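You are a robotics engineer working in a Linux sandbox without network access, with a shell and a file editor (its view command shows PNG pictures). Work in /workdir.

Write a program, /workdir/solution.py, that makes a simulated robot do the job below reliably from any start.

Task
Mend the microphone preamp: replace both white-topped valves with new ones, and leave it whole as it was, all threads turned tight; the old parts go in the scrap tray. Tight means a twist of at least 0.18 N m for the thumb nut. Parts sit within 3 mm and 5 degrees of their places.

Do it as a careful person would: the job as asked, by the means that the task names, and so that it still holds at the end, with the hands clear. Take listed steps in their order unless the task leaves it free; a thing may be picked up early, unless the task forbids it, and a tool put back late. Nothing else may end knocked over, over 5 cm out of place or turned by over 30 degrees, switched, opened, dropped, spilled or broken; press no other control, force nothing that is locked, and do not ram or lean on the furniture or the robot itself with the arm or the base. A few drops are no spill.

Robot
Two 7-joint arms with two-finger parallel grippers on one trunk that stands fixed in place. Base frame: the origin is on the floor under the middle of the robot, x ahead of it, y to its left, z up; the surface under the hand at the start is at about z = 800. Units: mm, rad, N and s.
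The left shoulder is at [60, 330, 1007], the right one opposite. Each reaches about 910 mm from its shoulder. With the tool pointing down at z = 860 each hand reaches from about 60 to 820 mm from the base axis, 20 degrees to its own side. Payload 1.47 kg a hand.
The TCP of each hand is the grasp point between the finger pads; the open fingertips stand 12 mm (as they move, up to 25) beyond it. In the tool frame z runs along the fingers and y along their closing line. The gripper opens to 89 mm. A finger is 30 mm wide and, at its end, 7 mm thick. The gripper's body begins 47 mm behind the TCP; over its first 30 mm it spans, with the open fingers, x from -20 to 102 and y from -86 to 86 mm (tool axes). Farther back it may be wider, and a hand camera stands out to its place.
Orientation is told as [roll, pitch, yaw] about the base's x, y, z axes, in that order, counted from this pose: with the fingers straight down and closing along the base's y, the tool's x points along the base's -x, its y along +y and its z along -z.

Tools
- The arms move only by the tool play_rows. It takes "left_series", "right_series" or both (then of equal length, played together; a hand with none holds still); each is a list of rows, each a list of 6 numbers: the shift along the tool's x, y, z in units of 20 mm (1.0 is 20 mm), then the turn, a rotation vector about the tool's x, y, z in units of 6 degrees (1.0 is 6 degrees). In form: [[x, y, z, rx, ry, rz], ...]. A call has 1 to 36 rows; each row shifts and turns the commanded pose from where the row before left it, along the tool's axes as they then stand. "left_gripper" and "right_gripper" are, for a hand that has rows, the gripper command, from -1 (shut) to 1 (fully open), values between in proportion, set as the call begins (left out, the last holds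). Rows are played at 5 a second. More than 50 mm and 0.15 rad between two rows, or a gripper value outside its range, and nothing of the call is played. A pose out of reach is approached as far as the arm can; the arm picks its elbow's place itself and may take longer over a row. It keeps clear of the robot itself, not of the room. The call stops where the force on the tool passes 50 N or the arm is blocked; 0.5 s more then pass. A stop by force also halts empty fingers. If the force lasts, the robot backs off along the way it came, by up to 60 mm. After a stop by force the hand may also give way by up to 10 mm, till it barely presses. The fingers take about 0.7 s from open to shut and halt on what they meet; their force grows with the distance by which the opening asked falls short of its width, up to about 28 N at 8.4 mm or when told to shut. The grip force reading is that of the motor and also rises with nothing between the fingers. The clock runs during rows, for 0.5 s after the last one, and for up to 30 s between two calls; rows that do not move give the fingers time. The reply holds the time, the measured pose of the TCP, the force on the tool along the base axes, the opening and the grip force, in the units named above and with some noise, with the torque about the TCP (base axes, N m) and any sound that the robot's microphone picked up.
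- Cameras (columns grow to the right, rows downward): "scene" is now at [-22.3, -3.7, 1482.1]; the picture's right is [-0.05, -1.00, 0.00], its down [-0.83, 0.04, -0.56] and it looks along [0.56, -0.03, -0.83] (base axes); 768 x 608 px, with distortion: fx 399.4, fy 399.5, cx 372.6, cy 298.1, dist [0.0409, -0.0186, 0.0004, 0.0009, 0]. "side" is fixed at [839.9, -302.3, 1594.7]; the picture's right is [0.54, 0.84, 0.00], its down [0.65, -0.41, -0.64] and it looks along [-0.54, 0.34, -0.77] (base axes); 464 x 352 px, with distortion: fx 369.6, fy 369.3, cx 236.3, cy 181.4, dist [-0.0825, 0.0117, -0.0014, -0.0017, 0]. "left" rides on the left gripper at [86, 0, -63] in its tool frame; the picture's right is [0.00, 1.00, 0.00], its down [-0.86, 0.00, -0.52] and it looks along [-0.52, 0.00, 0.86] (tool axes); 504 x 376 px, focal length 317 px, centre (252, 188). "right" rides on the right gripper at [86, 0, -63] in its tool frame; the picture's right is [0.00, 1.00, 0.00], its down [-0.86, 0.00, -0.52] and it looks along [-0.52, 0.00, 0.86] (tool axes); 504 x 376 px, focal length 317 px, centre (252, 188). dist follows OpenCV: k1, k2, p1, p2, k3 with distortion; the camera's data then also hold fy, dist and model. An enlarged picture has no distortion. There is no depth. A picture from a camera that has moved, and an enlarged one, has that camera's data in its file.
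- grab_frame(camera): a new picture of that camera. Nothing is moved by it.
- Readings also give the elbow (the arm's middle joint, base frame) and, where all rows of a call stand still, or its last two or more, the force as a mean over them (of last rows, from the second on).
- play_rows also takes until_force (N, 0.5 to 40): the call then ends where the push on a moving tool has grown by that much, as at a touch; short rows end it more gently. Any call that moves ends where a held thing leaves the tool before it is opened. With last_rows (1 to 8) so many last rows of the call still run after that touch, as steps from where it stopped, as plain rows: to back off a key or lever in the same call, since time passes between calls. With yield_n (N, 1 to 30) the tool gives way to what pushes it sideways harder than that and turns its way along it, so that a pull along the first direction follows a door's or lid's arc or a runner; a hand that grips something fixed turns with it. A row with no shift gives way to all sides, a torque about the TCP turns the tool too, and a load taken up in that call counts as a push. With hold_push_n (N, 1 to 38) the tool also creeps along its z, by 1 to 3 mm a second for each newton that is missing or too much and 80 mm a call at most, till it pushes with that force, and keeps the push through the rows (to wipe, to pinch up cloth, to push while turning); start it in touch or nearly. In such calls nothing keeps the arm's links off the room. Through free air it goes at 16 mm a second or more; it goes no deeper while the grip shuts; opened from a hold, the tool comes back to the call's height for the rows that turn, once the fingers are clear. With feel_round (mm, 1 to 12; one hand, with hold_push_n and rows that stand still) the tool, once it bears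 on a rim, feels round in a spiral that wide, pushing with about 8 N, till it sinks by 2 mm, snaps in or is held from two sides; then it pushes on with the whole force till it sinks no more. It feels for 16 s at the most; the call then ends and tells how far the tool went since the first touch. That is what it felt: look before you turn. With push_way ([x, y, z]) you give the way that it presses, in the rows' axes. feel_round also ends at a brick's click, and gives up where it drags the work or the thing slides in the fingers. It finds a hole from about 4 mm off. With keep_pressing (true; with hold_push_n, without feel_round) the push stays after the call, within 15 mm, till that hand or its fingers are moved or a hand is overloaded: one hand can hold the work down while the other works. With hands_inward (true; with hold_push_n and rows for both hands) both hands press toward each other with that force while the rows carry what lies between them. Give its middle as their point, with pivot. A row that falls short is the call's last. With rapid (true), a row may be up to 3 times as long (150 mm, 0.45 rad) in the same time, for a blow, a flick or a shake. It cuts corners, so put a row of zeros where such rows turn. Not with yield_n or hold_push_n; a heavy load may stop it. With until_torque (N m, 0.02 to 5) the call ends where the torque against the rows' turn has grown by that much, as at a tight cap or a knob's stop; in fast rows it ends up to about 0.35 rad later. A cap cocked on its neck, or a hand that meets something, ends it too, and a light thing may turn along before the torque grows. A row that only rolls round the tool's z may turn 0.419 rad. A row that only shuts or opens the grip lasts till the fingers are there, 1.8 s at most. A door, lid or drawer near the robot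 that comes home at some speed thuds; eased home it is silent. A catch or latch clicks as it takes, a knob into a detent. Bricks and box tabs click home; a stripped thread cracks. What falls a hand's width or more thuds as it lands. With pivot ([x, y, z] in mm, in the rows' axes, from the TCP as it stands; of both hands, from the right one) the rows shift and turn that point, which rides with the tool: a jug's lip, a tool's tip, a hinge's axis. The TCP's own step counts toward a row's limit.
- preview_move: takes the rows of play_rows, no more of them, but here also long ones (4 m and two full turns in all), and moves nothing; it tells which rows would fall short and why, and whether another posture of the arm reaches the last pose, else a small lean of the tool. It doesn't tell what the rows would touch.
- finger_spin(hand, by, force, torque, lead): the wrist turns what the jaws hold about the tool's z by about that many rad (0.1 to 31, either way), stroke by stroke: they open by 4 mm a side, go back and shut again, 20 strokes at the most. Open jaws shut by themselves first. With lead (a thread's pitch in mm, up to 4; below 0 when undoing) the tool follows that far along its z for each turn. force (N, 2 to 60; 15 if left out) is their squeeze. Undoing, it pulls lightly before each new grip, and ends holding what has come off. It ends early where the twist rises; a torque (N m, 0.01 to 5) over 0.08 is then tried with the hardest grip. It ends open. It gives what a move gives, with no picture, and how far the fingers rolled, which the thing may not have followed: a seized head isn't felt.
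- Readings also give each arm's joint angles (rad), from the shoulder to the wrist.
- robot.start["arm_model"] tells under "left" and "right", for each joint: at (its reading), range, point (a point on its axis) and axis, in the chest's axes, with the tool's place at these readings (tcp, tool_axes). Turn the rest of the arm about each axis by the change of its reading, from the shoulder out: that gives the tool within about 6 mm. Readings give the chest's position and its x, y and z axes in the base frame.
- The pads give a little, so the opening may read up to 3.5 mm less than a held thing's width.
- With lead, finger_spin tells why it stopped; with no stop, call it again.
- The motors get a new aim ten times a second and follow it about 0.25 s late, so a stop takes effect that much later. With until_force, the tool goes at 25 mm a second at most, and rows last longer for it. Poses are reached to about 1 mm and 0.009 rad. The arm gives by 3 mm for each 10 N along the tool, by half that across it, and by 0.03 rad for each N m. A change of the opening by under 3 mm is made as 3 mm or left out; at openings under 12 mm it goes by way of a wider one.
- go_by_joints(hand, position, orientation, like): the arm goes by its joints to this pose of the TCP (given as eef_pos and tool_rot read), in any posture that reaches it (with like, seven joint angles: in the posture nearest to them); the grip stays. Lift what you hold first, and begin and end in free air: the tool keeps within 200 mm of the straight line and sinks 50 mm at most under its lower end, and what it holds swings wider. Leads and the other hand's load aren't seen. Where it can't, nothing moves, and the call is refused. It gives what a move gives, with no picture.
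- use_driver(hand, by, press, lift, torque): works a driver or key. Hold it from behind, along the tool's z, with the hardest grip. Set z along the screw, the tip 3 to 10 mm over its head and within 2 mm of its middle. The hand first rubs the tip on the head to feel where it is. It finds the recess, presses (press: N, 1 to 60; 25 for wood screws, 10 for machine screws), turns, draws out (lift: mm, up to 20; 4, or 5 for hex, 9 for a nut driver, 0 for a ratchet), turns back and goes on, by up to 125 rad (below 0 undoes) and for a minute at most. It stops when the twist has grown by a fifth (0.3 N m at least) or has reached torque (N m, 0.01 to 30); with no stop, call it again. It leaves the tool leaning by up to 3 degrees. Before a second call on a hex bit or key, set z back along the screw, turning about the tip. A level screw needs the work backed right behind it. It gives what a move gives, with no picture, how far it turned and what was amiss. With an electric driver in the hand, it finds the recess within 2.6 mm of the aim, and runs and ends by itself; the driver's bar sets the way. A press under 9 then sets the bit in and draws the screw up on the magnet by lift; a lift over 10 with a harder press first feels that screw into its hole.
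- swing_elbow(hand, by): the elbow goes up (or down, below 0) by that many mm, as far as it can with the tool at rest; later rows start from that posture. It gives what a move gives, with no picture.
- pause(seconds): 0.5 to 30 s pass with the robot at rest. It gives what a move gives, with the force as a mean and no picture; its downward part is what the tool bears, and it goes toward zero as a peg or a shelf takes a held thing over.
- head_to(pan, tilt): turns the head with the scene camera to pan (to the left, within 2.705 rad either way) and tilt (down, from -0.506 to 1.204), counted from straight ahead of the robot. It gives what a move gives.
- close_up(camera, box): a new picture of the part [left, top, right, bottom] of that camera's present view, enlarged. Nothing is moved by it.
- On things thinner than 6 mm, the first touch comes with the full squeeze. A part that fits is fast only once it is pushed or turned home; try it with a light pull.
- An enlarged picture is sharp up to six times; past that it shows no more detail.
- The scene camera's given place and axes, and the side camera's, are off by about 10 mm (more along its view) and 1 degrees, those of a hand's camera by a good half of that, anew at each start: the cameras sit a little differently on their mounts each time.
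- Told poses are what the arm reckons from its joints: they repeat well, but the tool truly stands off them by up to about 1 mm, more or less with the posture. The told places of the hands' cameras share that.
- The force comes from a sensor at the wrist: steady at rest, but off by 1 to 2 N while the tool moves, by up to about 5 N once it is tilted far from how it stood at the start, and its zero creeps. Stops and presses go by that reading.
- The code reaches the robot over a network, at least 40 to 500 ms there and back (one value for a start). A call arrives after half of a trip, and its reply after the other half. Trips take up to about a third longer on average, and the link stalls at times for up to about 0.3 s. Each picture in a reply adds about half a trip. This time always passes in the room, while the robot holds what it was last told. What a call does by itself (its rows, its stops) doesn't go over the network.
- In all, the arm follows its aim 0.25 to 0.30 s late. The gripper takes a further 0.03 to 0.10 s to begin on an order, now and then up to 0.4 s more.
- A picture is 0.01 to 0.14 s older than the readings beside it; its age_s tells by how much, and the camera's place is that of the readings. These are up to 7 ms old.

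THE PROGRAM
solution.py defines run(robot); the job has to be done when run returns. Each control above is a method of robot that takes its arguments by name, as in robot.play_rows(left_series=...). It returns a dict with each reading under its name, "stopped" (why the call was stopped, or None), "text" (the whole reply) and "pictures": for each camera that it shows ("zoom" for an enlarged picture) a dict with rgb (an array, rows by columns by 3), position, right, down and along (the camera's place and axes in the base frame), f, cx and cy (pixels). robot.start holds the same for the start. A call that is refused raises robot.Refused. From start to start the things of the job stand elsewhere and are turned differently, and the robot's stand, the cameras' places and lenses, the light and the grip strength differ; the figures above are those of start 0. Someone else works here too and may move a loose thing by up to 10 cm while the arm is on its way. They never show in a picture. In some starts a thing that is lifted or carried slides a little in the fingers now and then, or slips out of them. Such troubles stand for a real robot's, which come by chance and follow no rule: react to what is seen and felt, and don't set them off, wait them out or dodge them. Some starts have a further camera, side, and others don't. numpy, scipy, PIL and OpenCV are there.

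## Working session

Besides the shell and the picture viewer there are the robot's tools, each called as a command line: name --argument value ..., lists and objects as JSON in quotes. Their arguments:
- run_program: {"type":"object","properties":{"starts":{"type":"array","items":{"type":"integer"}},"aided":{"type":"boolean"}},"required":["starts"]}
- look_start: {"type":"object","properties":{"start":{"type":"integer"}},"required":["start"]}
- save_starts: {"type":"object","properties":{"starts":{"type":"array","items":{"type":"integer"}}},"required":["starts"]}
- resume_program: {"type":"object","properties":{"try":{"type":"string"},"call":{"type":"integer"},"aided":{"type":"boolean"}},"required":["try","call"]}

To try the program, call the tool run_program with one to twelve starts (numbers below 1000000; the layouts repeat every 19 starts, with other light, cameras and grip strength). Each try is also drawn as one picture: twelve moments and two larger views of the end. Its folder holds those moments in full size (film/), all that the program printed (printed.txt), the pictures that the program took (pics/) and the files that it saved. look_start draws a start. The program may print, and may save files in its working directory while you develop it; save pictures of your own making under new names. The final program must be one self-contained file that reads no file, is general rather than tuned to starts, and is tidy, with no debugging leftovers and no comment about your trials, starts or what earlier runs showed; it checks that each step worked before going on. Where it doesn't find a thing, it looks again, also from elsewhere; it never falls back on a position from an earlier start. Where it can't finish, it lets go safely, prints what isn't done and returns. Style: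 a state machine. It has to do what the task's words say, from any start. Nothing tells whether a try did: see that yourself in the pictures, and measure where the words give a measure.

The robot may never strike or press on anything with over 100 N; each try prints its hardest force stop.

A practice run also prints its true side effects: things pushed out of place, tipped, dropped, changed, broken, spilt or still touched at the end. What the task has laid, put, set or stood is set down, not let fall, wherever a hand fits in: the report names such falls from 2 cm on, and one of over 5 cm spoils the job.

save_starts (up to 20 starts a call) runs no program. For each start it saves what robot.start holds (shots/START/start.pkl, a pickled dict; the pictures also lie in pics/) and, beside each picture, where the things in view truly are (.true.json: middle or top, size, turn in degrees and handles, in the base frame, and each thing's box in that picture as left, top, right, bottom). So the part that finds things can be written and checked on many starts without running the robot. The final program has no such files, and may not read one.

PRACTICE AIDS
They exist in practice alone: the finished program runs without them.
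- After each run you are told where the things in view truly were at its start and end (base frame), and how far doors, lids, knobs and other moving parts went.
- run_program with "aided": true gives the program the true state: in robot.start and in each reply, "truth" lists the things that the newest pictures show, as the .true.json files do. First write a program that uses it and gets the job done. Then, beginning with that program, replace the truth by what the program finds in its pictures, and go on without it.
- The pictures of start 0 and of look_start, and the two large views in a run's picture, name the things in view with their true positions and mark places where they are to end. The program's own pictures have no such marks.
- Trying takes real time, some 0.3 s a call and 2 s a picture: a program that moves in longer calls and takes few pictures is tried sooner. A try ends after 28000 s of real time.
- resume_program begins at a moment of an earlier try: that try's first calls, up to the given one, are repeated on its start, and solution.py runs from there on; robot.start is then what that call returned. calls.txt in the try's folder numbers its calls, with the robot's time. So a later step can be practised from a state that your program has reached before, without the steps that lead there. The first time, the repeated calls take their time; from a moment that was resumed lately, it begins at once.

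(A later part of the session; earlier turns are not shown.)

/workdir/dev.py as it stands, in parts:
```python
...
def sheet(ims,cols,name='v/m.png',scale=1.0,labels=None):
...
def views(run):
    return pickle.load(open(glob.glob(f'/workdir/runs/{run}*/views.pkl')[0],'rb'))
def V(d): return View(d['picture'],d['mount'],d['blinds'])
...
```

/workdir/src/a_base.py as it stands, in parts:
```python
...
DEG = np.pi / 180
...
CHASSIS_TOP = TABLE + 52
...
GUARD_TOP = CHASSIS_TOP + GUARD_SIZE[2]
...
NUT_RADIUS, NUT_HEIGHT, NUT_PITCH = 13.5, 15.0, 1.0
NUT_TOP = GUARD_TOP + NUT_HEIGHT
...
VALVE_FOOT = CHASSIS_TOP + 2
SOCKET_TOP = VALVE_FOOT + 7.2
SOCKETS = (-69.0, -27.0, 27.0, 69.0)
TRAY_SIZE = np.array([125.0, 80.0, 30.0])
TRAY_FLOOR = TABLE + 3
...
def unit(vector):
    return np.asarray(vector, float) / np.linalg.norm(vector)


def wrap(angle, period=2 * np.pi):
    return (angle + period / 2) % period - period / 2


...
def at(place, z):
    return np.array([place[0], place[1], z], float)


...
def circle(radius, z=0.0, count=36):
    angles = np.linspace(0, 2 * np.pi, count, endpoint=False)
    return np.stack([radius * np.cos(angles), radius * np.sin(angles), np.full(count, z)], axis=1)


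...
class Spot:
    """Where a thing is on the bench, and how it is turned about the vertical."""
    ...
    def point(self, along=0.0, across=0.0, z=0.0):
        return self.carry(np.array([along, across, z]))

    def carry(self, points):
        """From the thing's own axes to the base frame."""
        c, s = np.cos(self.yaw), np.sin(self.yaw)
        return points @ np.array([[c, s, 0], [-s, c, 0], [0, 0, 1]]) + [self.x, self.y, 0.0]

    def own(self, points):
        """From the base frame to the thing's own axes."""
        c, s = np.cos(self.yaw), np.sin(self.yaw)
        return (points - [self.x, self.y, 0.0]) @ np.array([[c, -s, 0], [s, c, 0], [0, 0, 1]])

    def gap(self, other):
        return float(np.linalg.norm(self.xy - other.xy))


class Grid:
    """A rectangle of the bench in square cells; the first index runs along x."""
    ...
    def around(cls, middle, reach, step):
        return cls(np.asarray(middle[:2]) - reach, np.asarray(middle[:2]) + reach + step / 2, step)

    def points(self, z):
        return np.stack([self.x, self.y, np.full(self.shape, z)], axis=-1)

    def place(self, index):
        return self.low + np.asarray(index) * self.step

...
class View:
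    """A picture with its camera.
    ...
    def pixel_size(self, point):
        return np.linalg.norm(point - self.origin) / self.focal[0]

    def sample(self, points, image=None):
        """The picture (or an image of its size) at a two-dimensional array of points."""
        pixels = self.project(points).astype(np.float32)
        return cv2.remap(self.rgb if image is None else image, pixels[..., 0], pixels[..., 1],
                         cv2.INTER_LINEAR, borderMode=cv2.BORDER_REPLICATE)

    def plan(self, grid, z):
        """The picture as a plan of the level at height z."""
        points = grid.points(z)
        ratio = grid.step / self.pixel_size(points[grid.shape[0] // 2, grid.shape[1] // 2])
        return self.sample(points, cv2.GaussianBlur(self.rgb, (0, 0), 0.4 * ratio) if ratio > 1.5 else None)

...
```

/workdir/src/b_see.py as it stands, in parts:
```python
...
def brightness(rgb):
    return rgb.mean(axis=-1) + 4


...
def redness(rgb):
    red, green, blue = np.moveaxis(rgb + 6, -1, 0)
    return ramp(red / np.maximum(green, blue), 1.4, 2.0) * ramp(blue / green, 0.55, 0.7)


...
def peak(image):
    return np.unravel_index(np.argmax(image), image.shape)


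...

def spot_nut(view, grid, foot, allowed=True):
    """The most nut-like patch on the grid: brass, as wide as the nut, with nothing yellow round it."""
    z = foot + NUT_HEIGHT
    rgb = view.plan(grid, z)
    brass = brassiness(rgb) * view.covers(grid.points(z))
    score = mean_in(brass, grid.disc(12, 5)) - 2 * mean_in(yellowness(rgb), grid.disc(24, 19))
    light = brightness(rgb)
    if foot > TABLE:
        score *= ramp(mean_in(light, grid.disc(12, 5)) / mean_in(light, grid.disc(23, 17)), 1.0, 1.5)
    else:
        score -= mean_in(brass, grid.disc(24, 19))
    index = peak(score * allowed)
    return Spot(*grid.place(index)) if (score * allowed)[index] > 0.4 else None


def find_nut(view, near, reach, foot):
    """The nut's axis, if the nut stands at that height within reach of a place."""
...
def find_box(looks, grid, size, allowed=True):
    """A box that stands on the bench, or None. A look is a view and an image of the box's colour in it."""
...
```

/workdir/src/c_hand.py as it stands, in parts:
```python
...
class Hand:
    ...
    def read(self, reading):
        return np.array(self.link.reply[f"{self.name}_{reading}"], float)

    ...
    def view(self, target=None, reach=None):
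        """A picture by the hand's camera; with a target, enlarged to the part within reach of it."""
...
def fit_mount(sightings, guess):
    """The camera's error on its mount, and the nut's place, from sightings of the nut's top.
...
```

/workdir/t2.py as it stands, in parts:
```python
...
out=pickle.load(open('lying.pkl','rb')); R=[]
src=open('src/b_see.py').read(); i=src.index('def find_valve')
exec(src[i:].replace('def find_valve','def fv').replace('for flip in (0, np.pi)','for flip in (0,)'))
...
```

View /workdir/v/m.png

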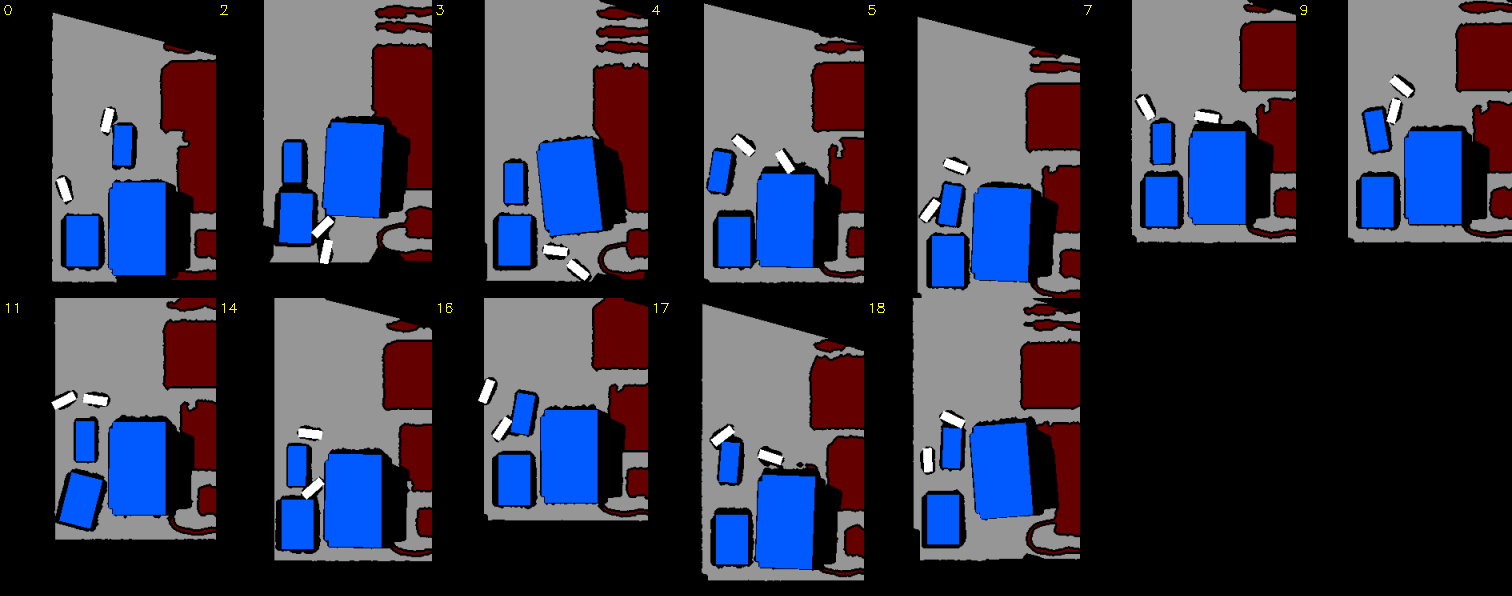

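```bash
cd /workdir && cat > t5.py <<'E'
from dev import *
ims=[];lab=[]
for run in ('018_start39','018_start41','018_start43','018_start48','018_start50'):
    vs=views(run); ks=[k for k,d in enumerate(vs) if d['state']=='scrap']
    for k in ks[1:]: ims.append(cv2.resize(vs[k]['picture']['rgb'],(504,376))); lab.append(f"{run[-2:]} #{k}")
for run in('018_start48','018_start51','016_start28'): ims.append(cv2.resize(views(run)[43]['picture']['rgb'],(504,376))); lab.append('nut')
sheet(ims,6,labels=lab,scale=0.55)
E
python t5.py; grep -h -E "n=(18|36)" -B3 runs/018*/log.txt runs/016*/log.txt | grep -v HELD | grep -E "n=" | sed -E 's/serie=[0-9]+ |el \[[^]]*\]|play_r//g' | cut -c1-130
```

```text
182 542s  r n=18 n=1 [487.9, -94.2, 909.1] w 20.8 F [-1.4, -0.1, 17.2]   heard: snap 
170 535s  r n=18 n=1 [346.1, 62.0, 906.5] w 21.5 F [1.7, 0.4, 16.0]   heard: snap 
151 489s  r n=18 n=1 [386.7, -144.2, 907.7] w 21.6 F [-0.7, 1.4, 16.6]   heard: snap 
175 576s  l n=18 n=1 [487.5, -93.6, 905.4] w 20.7 F [0.1, 2.1, 17.6]   heard: snap 
231 701s  r n=18 n=1 [583.9, -94.2, 908.2] w 20.7 F [-1.3, 1.5, 18.1]   heard: snap 
158 507s  r n=18 n=1 [468.8, -94.6, 907.1] w 21.4 F [0.0, -0.1, 17.4]   heard: snap 
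200 597s  l n=18 n=1 [564.3, -89.9, 909.1] w 21.1 F [-0.7, 0.6, 17.0]   heard: snap 
157 567s  r n=18 n=1 [488.7, -44.3, 905.9] w 21.6 F [-0.5, 0.8, 14.8]   heard: snap 
214 718s  r n=18 n=1 [582.4, -44.3, 906.5] w 21.3 F [-4.5, -0.5, 18.0]   heard: snap 
157 542s  r n=4 [460.2, -45.6, 913.9] w 21.6 F [-0.8, -0.6, 5.0]    
159 546s  r n=18 n=1 [459.4, -45.7, 908.1] w 21.6 F [0.1, -0.9, 16.7]   heard: snap 
214 666s  r n=4 [555.9, -35.4, 913.3] w 21.6 F [-0.7, -0.5, 5.8]    
216 670s  r n=18 n=1 [555.4, -35.0, 907.4] w 21.6 F [-1.4, 0.0, 18.0]   heard: snap 
149 518s  r n=4 [382.0, -34.1, 914.3] w 21.7 F [-0.7, 0.7, 3.8]    
152 523s  r n=18 n=1 [382.0, -32.9, 908.7] w 21.7 F [-0.4, 1.4, 16.0]   heard: snap 
145 491s  r n=4 [488.3, -43.7, 914.1] w 20.8 F [-1.5, -1.4, 4.0]    
148 496s  r n=18 n=1 [488.3, -44.0, 908.4] w 20.8 F [-2.3, -1.7, 19.0]   heard: snap 
187 578s  r n=4 [584.4, -43.8, 912.6] w 20.8 F [-1.2, -1.6, 4.6]    
190 583s  r n=18 n=1 [584.5, -44.5, 906.7] w 20.8 F [-0.2, -1.7, 17.0]   heard: snap 
```

View /workdir/v/m.png

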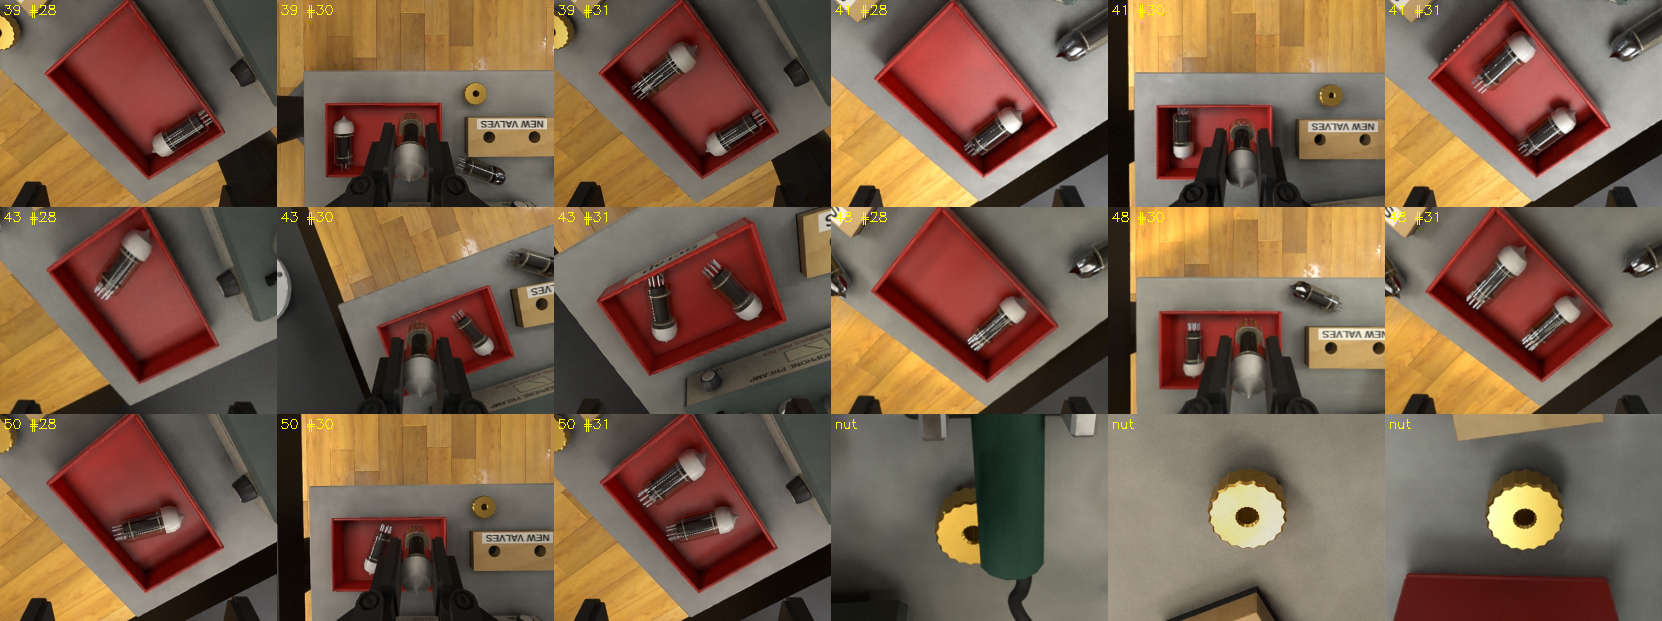

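```bash
cd /workdir && cat > t6.py <<'E'
from dev import *
def find_circle(view, near, z, radii, reach):
    step = max(max(radii) / 40, 0.5*view.pixel_size(at(near, z)))
    grid = Grid.around(near, reach + max(radii) + 2, step)
    light = cv2.GaussianBlur(np.log(brightness(view.plan(grid, z))), (0, 0), 1.8)
    slope = np.dot([1, 1j], np.moveaxis(np.gradient(light), 0, 1))
    grain = slope ** 2 / (abs(slope) ** 2 + (3 * np.median(abs(slope))) ** 2 + 1e-9)
    offsets = grid.offsets(max(radii) + 1) @ [1, 1j, 0]
    weight = sum(np.exp(-((abs(offsets) - radius) / (2 * step)) ** 2) / radius for radius in radii)
    kernel = weight / weight.sum() * np.exp(2j * np.angle(offsets))
    score = sum(cv2.filter2D(part(grain).astype(np.float32), -1, part(kernel).astype(np.float32)) for part in (np.real, np.imag))
    score[np.linalg.norm(grid.points(0)[..., :2] - near[:2], axis=-1) > reach] = 0
    return grid.place(peak(score)), float(score.max())
if __name__=='__main__':
  for run in sorted(glob.glob('runs/01[68]*/views.pkl')):
    vs=pickle.load(open(run,'rb')); print(run[5:16],'R-L',np.array(vs[8]['stud'][:2])-vs[16]['stud'][:2] if len(vs)>16 else '',end=' ')
    for k,d in enumerate(vs):
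        v=V(d); t=d['target']
        if d['state']=='insert' and t[2]<870:
            p,q=find_circle(v,t,SOCKET_TOP,(13,6.8),10); print(f"| {d['hand'][0]} ring",p-t[:2],round(q,2),end=' ')
        elif d['state'] in('insert','pull'):
            p,q=find_circle(v,t,SOCKET_TOP,(13,),6); print(f"{d['hand'][0]} {d['state'][:3]}",p-t[:2],round(q,2),end=' ')
        elif d['state']=='fetch_guard':
            p,q=find_circle(v,t,t[2],(3.5,),15); print(f"| hole",p-t[:2],round(q,2),end=' ')
    print()
E
python t6.py | sed 's/  */ /g;s/\[ /[/g'
```

```text
016_start19 R-L [-1.15 -0.68] 
016_start22 R-L [-0.05 0.32] l pul [1.43 0.45] 0.27 l pul [0.12 0.12] 0.42 | r ring [0.02 0.67] 0.32 r ins [-1.82 0.45] 0.22 | r ring [0.02 0.67] 0.88 r ins [-0.52 0.12] 0.38 
016_start23 R-L [0.73 0.29] l pul [0.12 0.45] 0.27 l pul [-0.2 0.45] 0.46 | r ring [0.35 1.32] 0.36 r ins [0.45 1.1 ] 0.29 
016_start28 R-L [0.03 -0.98] l pul [-0.2 0.12] 0.3 l pul [-0.2 -0.2] 0.46 | r ring [0.35 -0.3 ] 0.35 r ins [0.45 -0.52] 0.26 | r ring [0.67 -0.95] 0.88 r ins [0.45 -0.85] 0.34 | hole [-0.6 1.36] 0.32 | hole [-0.11 3.74] 0.42 
018_start39 R-L [-1.3 0.21] l pul [0.45 -0.2 ] 0.22 l pul [0.12 0.12] 0.4 | r ring [-0.62 0.35] 0.37 r ins [-0.85 0.12] 0.21 
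018_start41 R-L [-1.07 1.6 ] l pul [-0.2 0.45] 0.33 l pul [-0.2 0.45] 0.45 | r ring [-1.27 2.62] 0.37 
018_start43 R-L [-0.1 -0.04] l pul [1.1 0.12] 0.29 r pul [-0.2 -0.2] 0.41 | r ring [0.68 0.35] 0.33 r ins [0.12 0.12] 0.23 
018_start44 R-L [0.74 -0.29] l pul [0.77 -0.2 ] 0.28 l pul [-0.2 0.45] 0.44 | r ring [0.68 0.03] 0.35 r ins [-2.48 -2.8 ] 0.21 
018_start45 R-L [-1.02 0.06] l pul [-0.2 0.45] 0.32 l pul [-0.2 0.78] 0.43 | l ring [1. 0.03] 0.37 l ins [-0.2 0.45] 0.3 | r ring [-1.27 1. ] 0.84 r ins [-1.5 0.78] 0.37 | hole [-1.79 0.72] 0.47 | hole [-0.99 0.06] 0.38 
018_start46 R-L [0.69 -1.54] l pul [0.12 0.45] 0.31 l pul [0.12 -0.2 ] 0.42 
018_start48 R-L [1.22 0.04] l pul [-0.52 0.12] 0.28 l pul [0.45 -0.2 ] 0.43 | r ring [1.32 -0.3 ] 0.31 r ins [0.45 -0.2 ] 0.24 | l ring [0.67 0.03] 0.89 l ins [0.45 -0.2 ] 0.38 | hole [2.63 -1.55] 0.65 | hole [1.9 -0.11] 0.42 
018_start49 R-L [0.13 -0.85] l pul [3.05 -1.5 ] 0.37 l pul [2.08 -1.82] 0.47 
018_start50 R-L [-0.94 -0.01] l pul [0.45 -0.2 ] 0.29 l pul [0.12 0.12] 0.46 
018_start51 R-L [-0.45 -1.15] l pul [0.77 0.78] 0.28 l pul [-0.52 0.45] 0.39 | r ring [-1.6 -0.3] 0.41 r ins [-2.15 -0.52] 0.25 | r ring [-1.6 -0.3] 0.88 r ins [-1.83 -0.52] 0.38 | hole [-0.36 2.44] 0.41 | hole [-1.16 1.9 ] 0.36 
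```

```bash
cd /workdir && cat > t7.py <<'E'
from t6 import *
ims=[];lab=[]
for run in ('016_start28','018_start45','018_start48','018_start51'):
    for k,d in enumerate(views(run)):
        if d['state']=='fetch_guard' and views(run)[k-1]['state']=='fetch_guard':
            v=V(d); t=d['target']; g=Grid.around(t,10,0.08); im=v.plan(g,t[2]); im=(im-im.min())/np.ptp(im)*255
            print([ (r,round(find_circle(v,t,t[2],(r,),10)[1],2)) for r in (3,3.25,3.5,3.75,4,4.25,4.5)],v.origin-t)
            ims.append(im[::-1,::-1]); lab.append(run[-2:])
for k,d in enumerate(views('018_start49')):
    if k in(8,15,16,23,24,26): print(k,d['state'],np.array(d['stud']),d['mount']*[1,1,1,57,57,57])
    if k in(23,26): ims.append(cv2.resize(d['picture']['rgb'],(336,251))); lab.append(k)
sheet(ims,6,labels=lab)
E
python t7.py
```

```text
[(3, 0.38), (3.25, 0.38), (3.5, 0.42), (3.75, 0.45), (4, 0.63), (4.25, 0.73), (4.5, 0.71)] [-27.39   6.32 188.05]
[(3, 0.35), (3.25, 0.37), (3.5, 0.37), (3.75, 0.42), (4, 0.61), (4.25, 0.71), (4.5, 0.63)] [-33.62   3.42 183.33]
[(3, 0.39), (3.25, 0.42), (3.5, 0.42), (3.75, 0.59), (4, 0.74), (4.25, 0.75), (4.5, 0.89)] [ 78.3  -22.85 173.72]
[(3, 0.3), (3.25, 0.31), (3.5, 0.36), (3.75, 0.38), (4, 0.62), (4.25, 0.72), (4.5, 0.65)] [  7.35  -7.11 184.07]
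8 calibrate [531.5   14.52  -0.01] [0. 0. 0. 0. 0. 0.]
15 calibrate [531.5   14.52  -0.01] [-1.08  4.92 -3.41  0.35  0.01 -0.27]
16 survey [531.37  15.37  -0.  ] [-1.08  4.92 -3.41  0.35  0.01 -0.27]
23 unscrew [531.37  15.37  -0.  ] [-1.08  4.92 -3.41  0.35  0.01 -0.27]
24 lift_guard [529.68  16.89  -0.  ] [ 8.78 -1.5   1.33 -0.13 -1.17  0.01]
26 pull [529.68  16.89  -0.  ] [-1.08  4.92 -3.41  0.35  0.01 -0.27]
```

View /workdir/v/m.png

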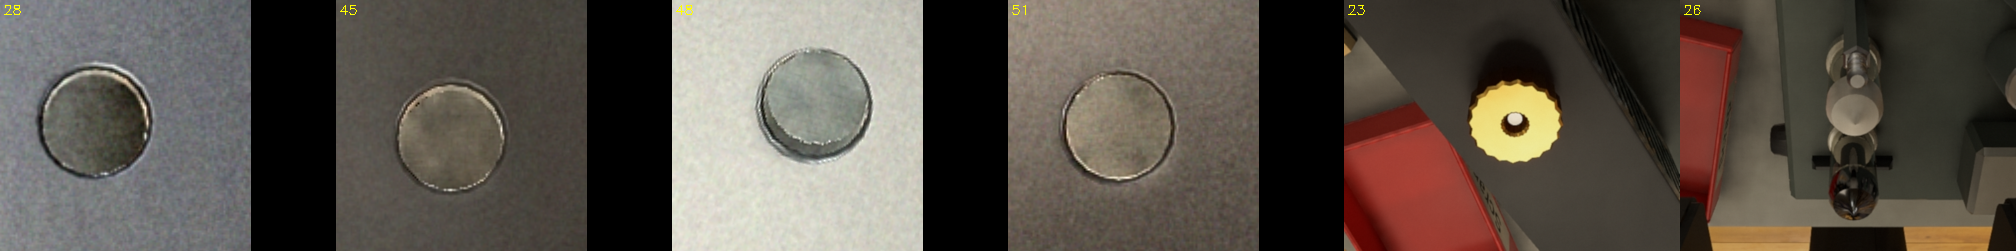

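```bash
cd /workdir && python - <<'E'
s=open('src/b_see.py').read()
a=s.index("def spot_nut(")
s=s[:a]+'''def find_circle(view, near, radii, reach):
    """Level circles round one middle, within reach of a point and at its height.

    Gives their spot, and how well the picture's edges follow them (1 is all the way round)."""
    step = max(max(radii) / 40, 0.5 * view.pixel_size(near))
    grid = Grid.around(near, reach + max(radii) + 2, step)
    light = cv2.GaussianBlur(np.log(brightness(view.plan(grid, near[2]))), (0, 0), 1.8)
    slope = np.stack(np.gradient(light), axis=-1) @ [1, 1j]
    grain = slope ** 2 / (abs(slope) ** 2 + (3 * np.median(abs(slope))) ** 2 + 1e-9)
    offsets = grid.offsets(max(radii) + 2) @ [1, 1j, 0]
    weight = sum(np.exp(-((abs(offsets) - radius) / (2 * step)) ** 2) / np.sqrt(radius) for radius in radii)
    kernel = weight / weight.sum() * np.exp(2j * np.angle(offsets))
    score = sum(cv2.filter2D(np.float32(part(grain)), -1, np.float32(part(kernel))) for part in (np.real, np.imag))
    score *= np.linalg.norm(grid.points(near[2]) - near, axis=-1) < reach
    labels, _ = ndimage.label(score >= 0.85 * score.max())
    crown = (score - 0.85 * score.max() + 1e-6) * (labels == labels[peak(score)])
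    return Spot(*grid.place(ndimage.center_of_mass(crown))), float(score.max())


'''+s[a:]
open('src/b_see.py','w').write(s)
E
cat > t6.py <<'E'
from dev import *
import itertools
def new_nut(view,near,reach,foot,radii):
    s=spot_nut(view,Grid.around(near,reach,1.0),foot)
    if s is None: return None,0
    return find_circle(view,s.point(z=foot+NUT_HEIGHT),radii,7)
plan=[0.6,0.4,0.15,0.15,0.15,0.4,0.6]
runs=[pickle.load(open(r,'rb')) for r in sorted(glob.glob('runs/01[68]*/views.pkl'))]
runs=[r for r in runs if len(r)>26]
for name,fn in [('old',lambda v,n,r,f:(find_nut(v,n,r,f),1))]+[(rad,lambda v,n,r,f,rad=rad:new_nut(v,n,r,f,rad)) for rad in ((13.1,),(13.1,4.0),(13.1,3.3),(12.8,3.7))]:
    R=[];Q=[]
    for vs in runs:
        T=np.array([t['centre'] for t in vs[0]['truth'] if t['name']=='thumb nut'][0]); o=[]
        for h0 in (0,8):
            S=[]
            for d,e in zip(vs[h0:h0+7],plan):
                v=View(d['picture'],d['mount']); s,q=fn(v,d['target'],60,GUARD_TOP); Q.append(q)
                if s: S.append((d['picture'],v.axes.T@unit(s.point(z=NUT_TOP)-v.origin),e))
            m,st,mis=fit_mount(S,s); o+=[np.sqrt((mis**2).mean()),np.linalg.norm(st.xy-T[:2])]
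        d=[d for d in vs if d['state']=='unscrew'][0]; s,q=fn(View(d['picture'],m),d['target'],20,GUARD_TOP)
        d=[d for d in vs if d['state']=='pull' and d['hand']=='left'][-1]; r,_=find_circle(View(d['picture'],m),at(d['target'],SOCKET_TOP),(13,),7)
        al=Spot(*d['stud']).own(d['target'])[0]
        R.append(o+[s.gap(st),np.linalg.norm(r.xy-Spot(st.x,st.y,d['stud'][2]).point(al)[:2])])
    print(name,np.mean(R,0),np.max(R,0),np.percentile(Q,[0,5,50]))
E
python t6.py
```

```text
old [0.37 0.47 0.38 1.18 0.46 0.38] [0.84 0.73 0.66 1.85 2.27 1.25] [1. 1. 1.]
(13.1,) [0.6  0.47 0.64 1.25 0.33 0.34] [1.07 0.88 1.74 1.93 0.77 1.12] [0.51 0.62 0.78]
(13.1, 4.0) [0.55 0.47 0.54 1.23 0.24 0.32] [0.96 0.91 0.93 1.96 0.58 1.09] [0.45 0.53 0.7 ]
(13.1, 3.3) [0.53 0.49 0.47 1.23 0.26 0.33] [0.89 0.93 0.72 2.05 0.66 1.12] [0.5  0.55 0.69]
(12.8, 3.7) [0.59 0.49 0.58 1.23 0.23 0.31] [0.97 0.95 1.03 2.   0.55 1.1 ] [0.42 0.49 0.72]
```

```bash
cd /workdir && cat > t6.py <<'E'
from dev import *
for r in sorted(glob.glob('runs/01[68]*/views.pkl')):
    for d in pickle.load(open(r,'rb')):
        if d['state']=='inspect':
            v=V(d); st=Spot(*d['stud']); o=[]
            ch=np.median(brightness(v.sample(st.carry(np.array([[(a,c,CHASSIS_TOP) for a in np.arange(-80,81,4.)] for c in (-22,22)])))))
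            for a in SOCKETS:
                s=Spot(*st.point(a)[:2]); top=brightness(v.sample(s.carry(np.array([circle(r,VALVE_FOOT+z) for r,z in((3,55),(5,54),(7,53),(8.5,51))]))))
                o.append([np.percentile(top,25)/ch,find_circle(v,s.point(z=SOCKET_TOP),(13,6.8),5)[1]])
            print(r[5:16],round(ch),np.array(o)[:,0],np.array(o)[:,1],np.rint(v.origin-st.point(z=914)))
for r in sorted(glob.glob('runs/018*/views.pkl')):
    vs=pickle.load(open(r,'rb')); o=[]
    for k,d in enumerate(vs):
        if d['state']=='scrap' and d['target'] is not None:
            v=V(d); s=find_box([(v,redness(v.rgb))],Grid.around(d['target'],110,2.0),TRAY_SIZE); T=[t for t in d['truth'] if t['name']=='scrap tray' and 'centre' in t][0]
            g=Grid(-TRAY_SIZE/2+8,TRAY_SIZE/2-7,2.0); red=redness(v.sample(s.carry(g.points(TRAY_FLOOR+10))))
            o.append((s.xy-T['centre'][:2],round(wrap(s.yaw-T['yaw']*DEG,np.pi)/DEG,1),int((red<0.3).sum()*4),int((red<0.6).sum()*4)))
    print(r[5:16],*o)
E
python t6.py | sed 's/array//g;s/np.float64//g;s/  */ /g'
```

```text
016_start22 71 [0.44 2.25 0.46 2.52] [0.21 0.42 0.21 0.24] [-24. 26. 222.]
016_start23 76 [0.55 1.89 0.56 2.48] [0.26 0.37 0.25 0.31] [-24. 29. 232.]
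016_start28 67 [0.44 2.16 0.45 2.54] [0.22 0.41 0.28 0.21] [-20. 26. 228.]
018_start39 69 [0.45 2.17 0.43 2.57] [0.22 0.51 0.22 0.24] [-29. 25. 232.]
018_start41 81 [0.59 2.05 0.6 2.18] [0.23 0.37 0.28 0.29] [-28. 21. 233.]
018_start43 68 [0.52 2.26 0.51 2.53] [0.21 0.43 0.25 0.22] [-27. 23. 217.]
018_start44 73 [0.53 2.21 0.48 2.28] [0.17 0.38 0.29 0.25] [-20. 31. 242.]
018_start45 62 [0.56 2.22 0.56 2.38] [0.18 0.39 0.24 0.25] [-22. 25. 229.]
018_start46 86 [0.46 2.14 0.42 2.49] [0.25 0.45 0.27 0.24] [-23. 25. 229.]
018_start48 77 [0.54 2.23 0.51 2.53] [0.17 0.43 0.21 0.22] [-29. 28. 222.]
018_start49 56 [0.65 2.44 0.52 2.58] [0.24 0.41 0.21 0.27] [-35. 25. 231.]
018_start50 64 [0.55 2.13 0.55 2.52] [0.26 0.41 0.28 0.26] [-29. 27. 232.]
018_start51 88 [0.46 2.2 0.46 2.55] [0.23 0.48 0.26 0.24] [-33. 18. 218.]
018_start39 (([ 1.82, -0.14]), (-0.2), 732, 768) (([ 1.83, -0.25]), (-0.1), 1536, 1648)
018_start41 (([ 1.23, -1.29]), (-0.2), 1008, 1408) (([ 1.46, -1.61]), (-0.2), 1828, 2196)
018_start43 (([ 0.61, -0.04]), (-0.4), 928, 1000) (([1.07, 0.29]), (-0.3), 1700, 1812)
018_start44 (([-0.55, 0.26]), (-0.3), 900, 1216) (([-0.46, 0.46]), (-0.2), 1764, 2272)
018_start45 (([1.31, 0.48]), (-0.3), 952, 1192) (([1.19, 0.26]), (-0.3), 1832, 2212)
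018_start46 (([-1.37, 1.45]), (0.2), 928, 1068) (([-1.56, 1.26]), (0.1), 1832, 2168)
018_start48 (([-0.95, -1.22]), (0.1), 1052, 1124) (([-0.94, -1.1 ]), (0.1), 1952, 2072)
018_start49 (([-0.44, 1.27]), (-0.4), 796, 852)
018_start50 (([1.39, 0.39]), (0.1), 916, 1168) (([1.37, 0.32]), (0.1), 1752, 2004)
018_start51 (([0.82, 1.32]), (-0.3), 868, 1044) (([1.09, 0.95]), (-0.4), 1712, 1924)
```

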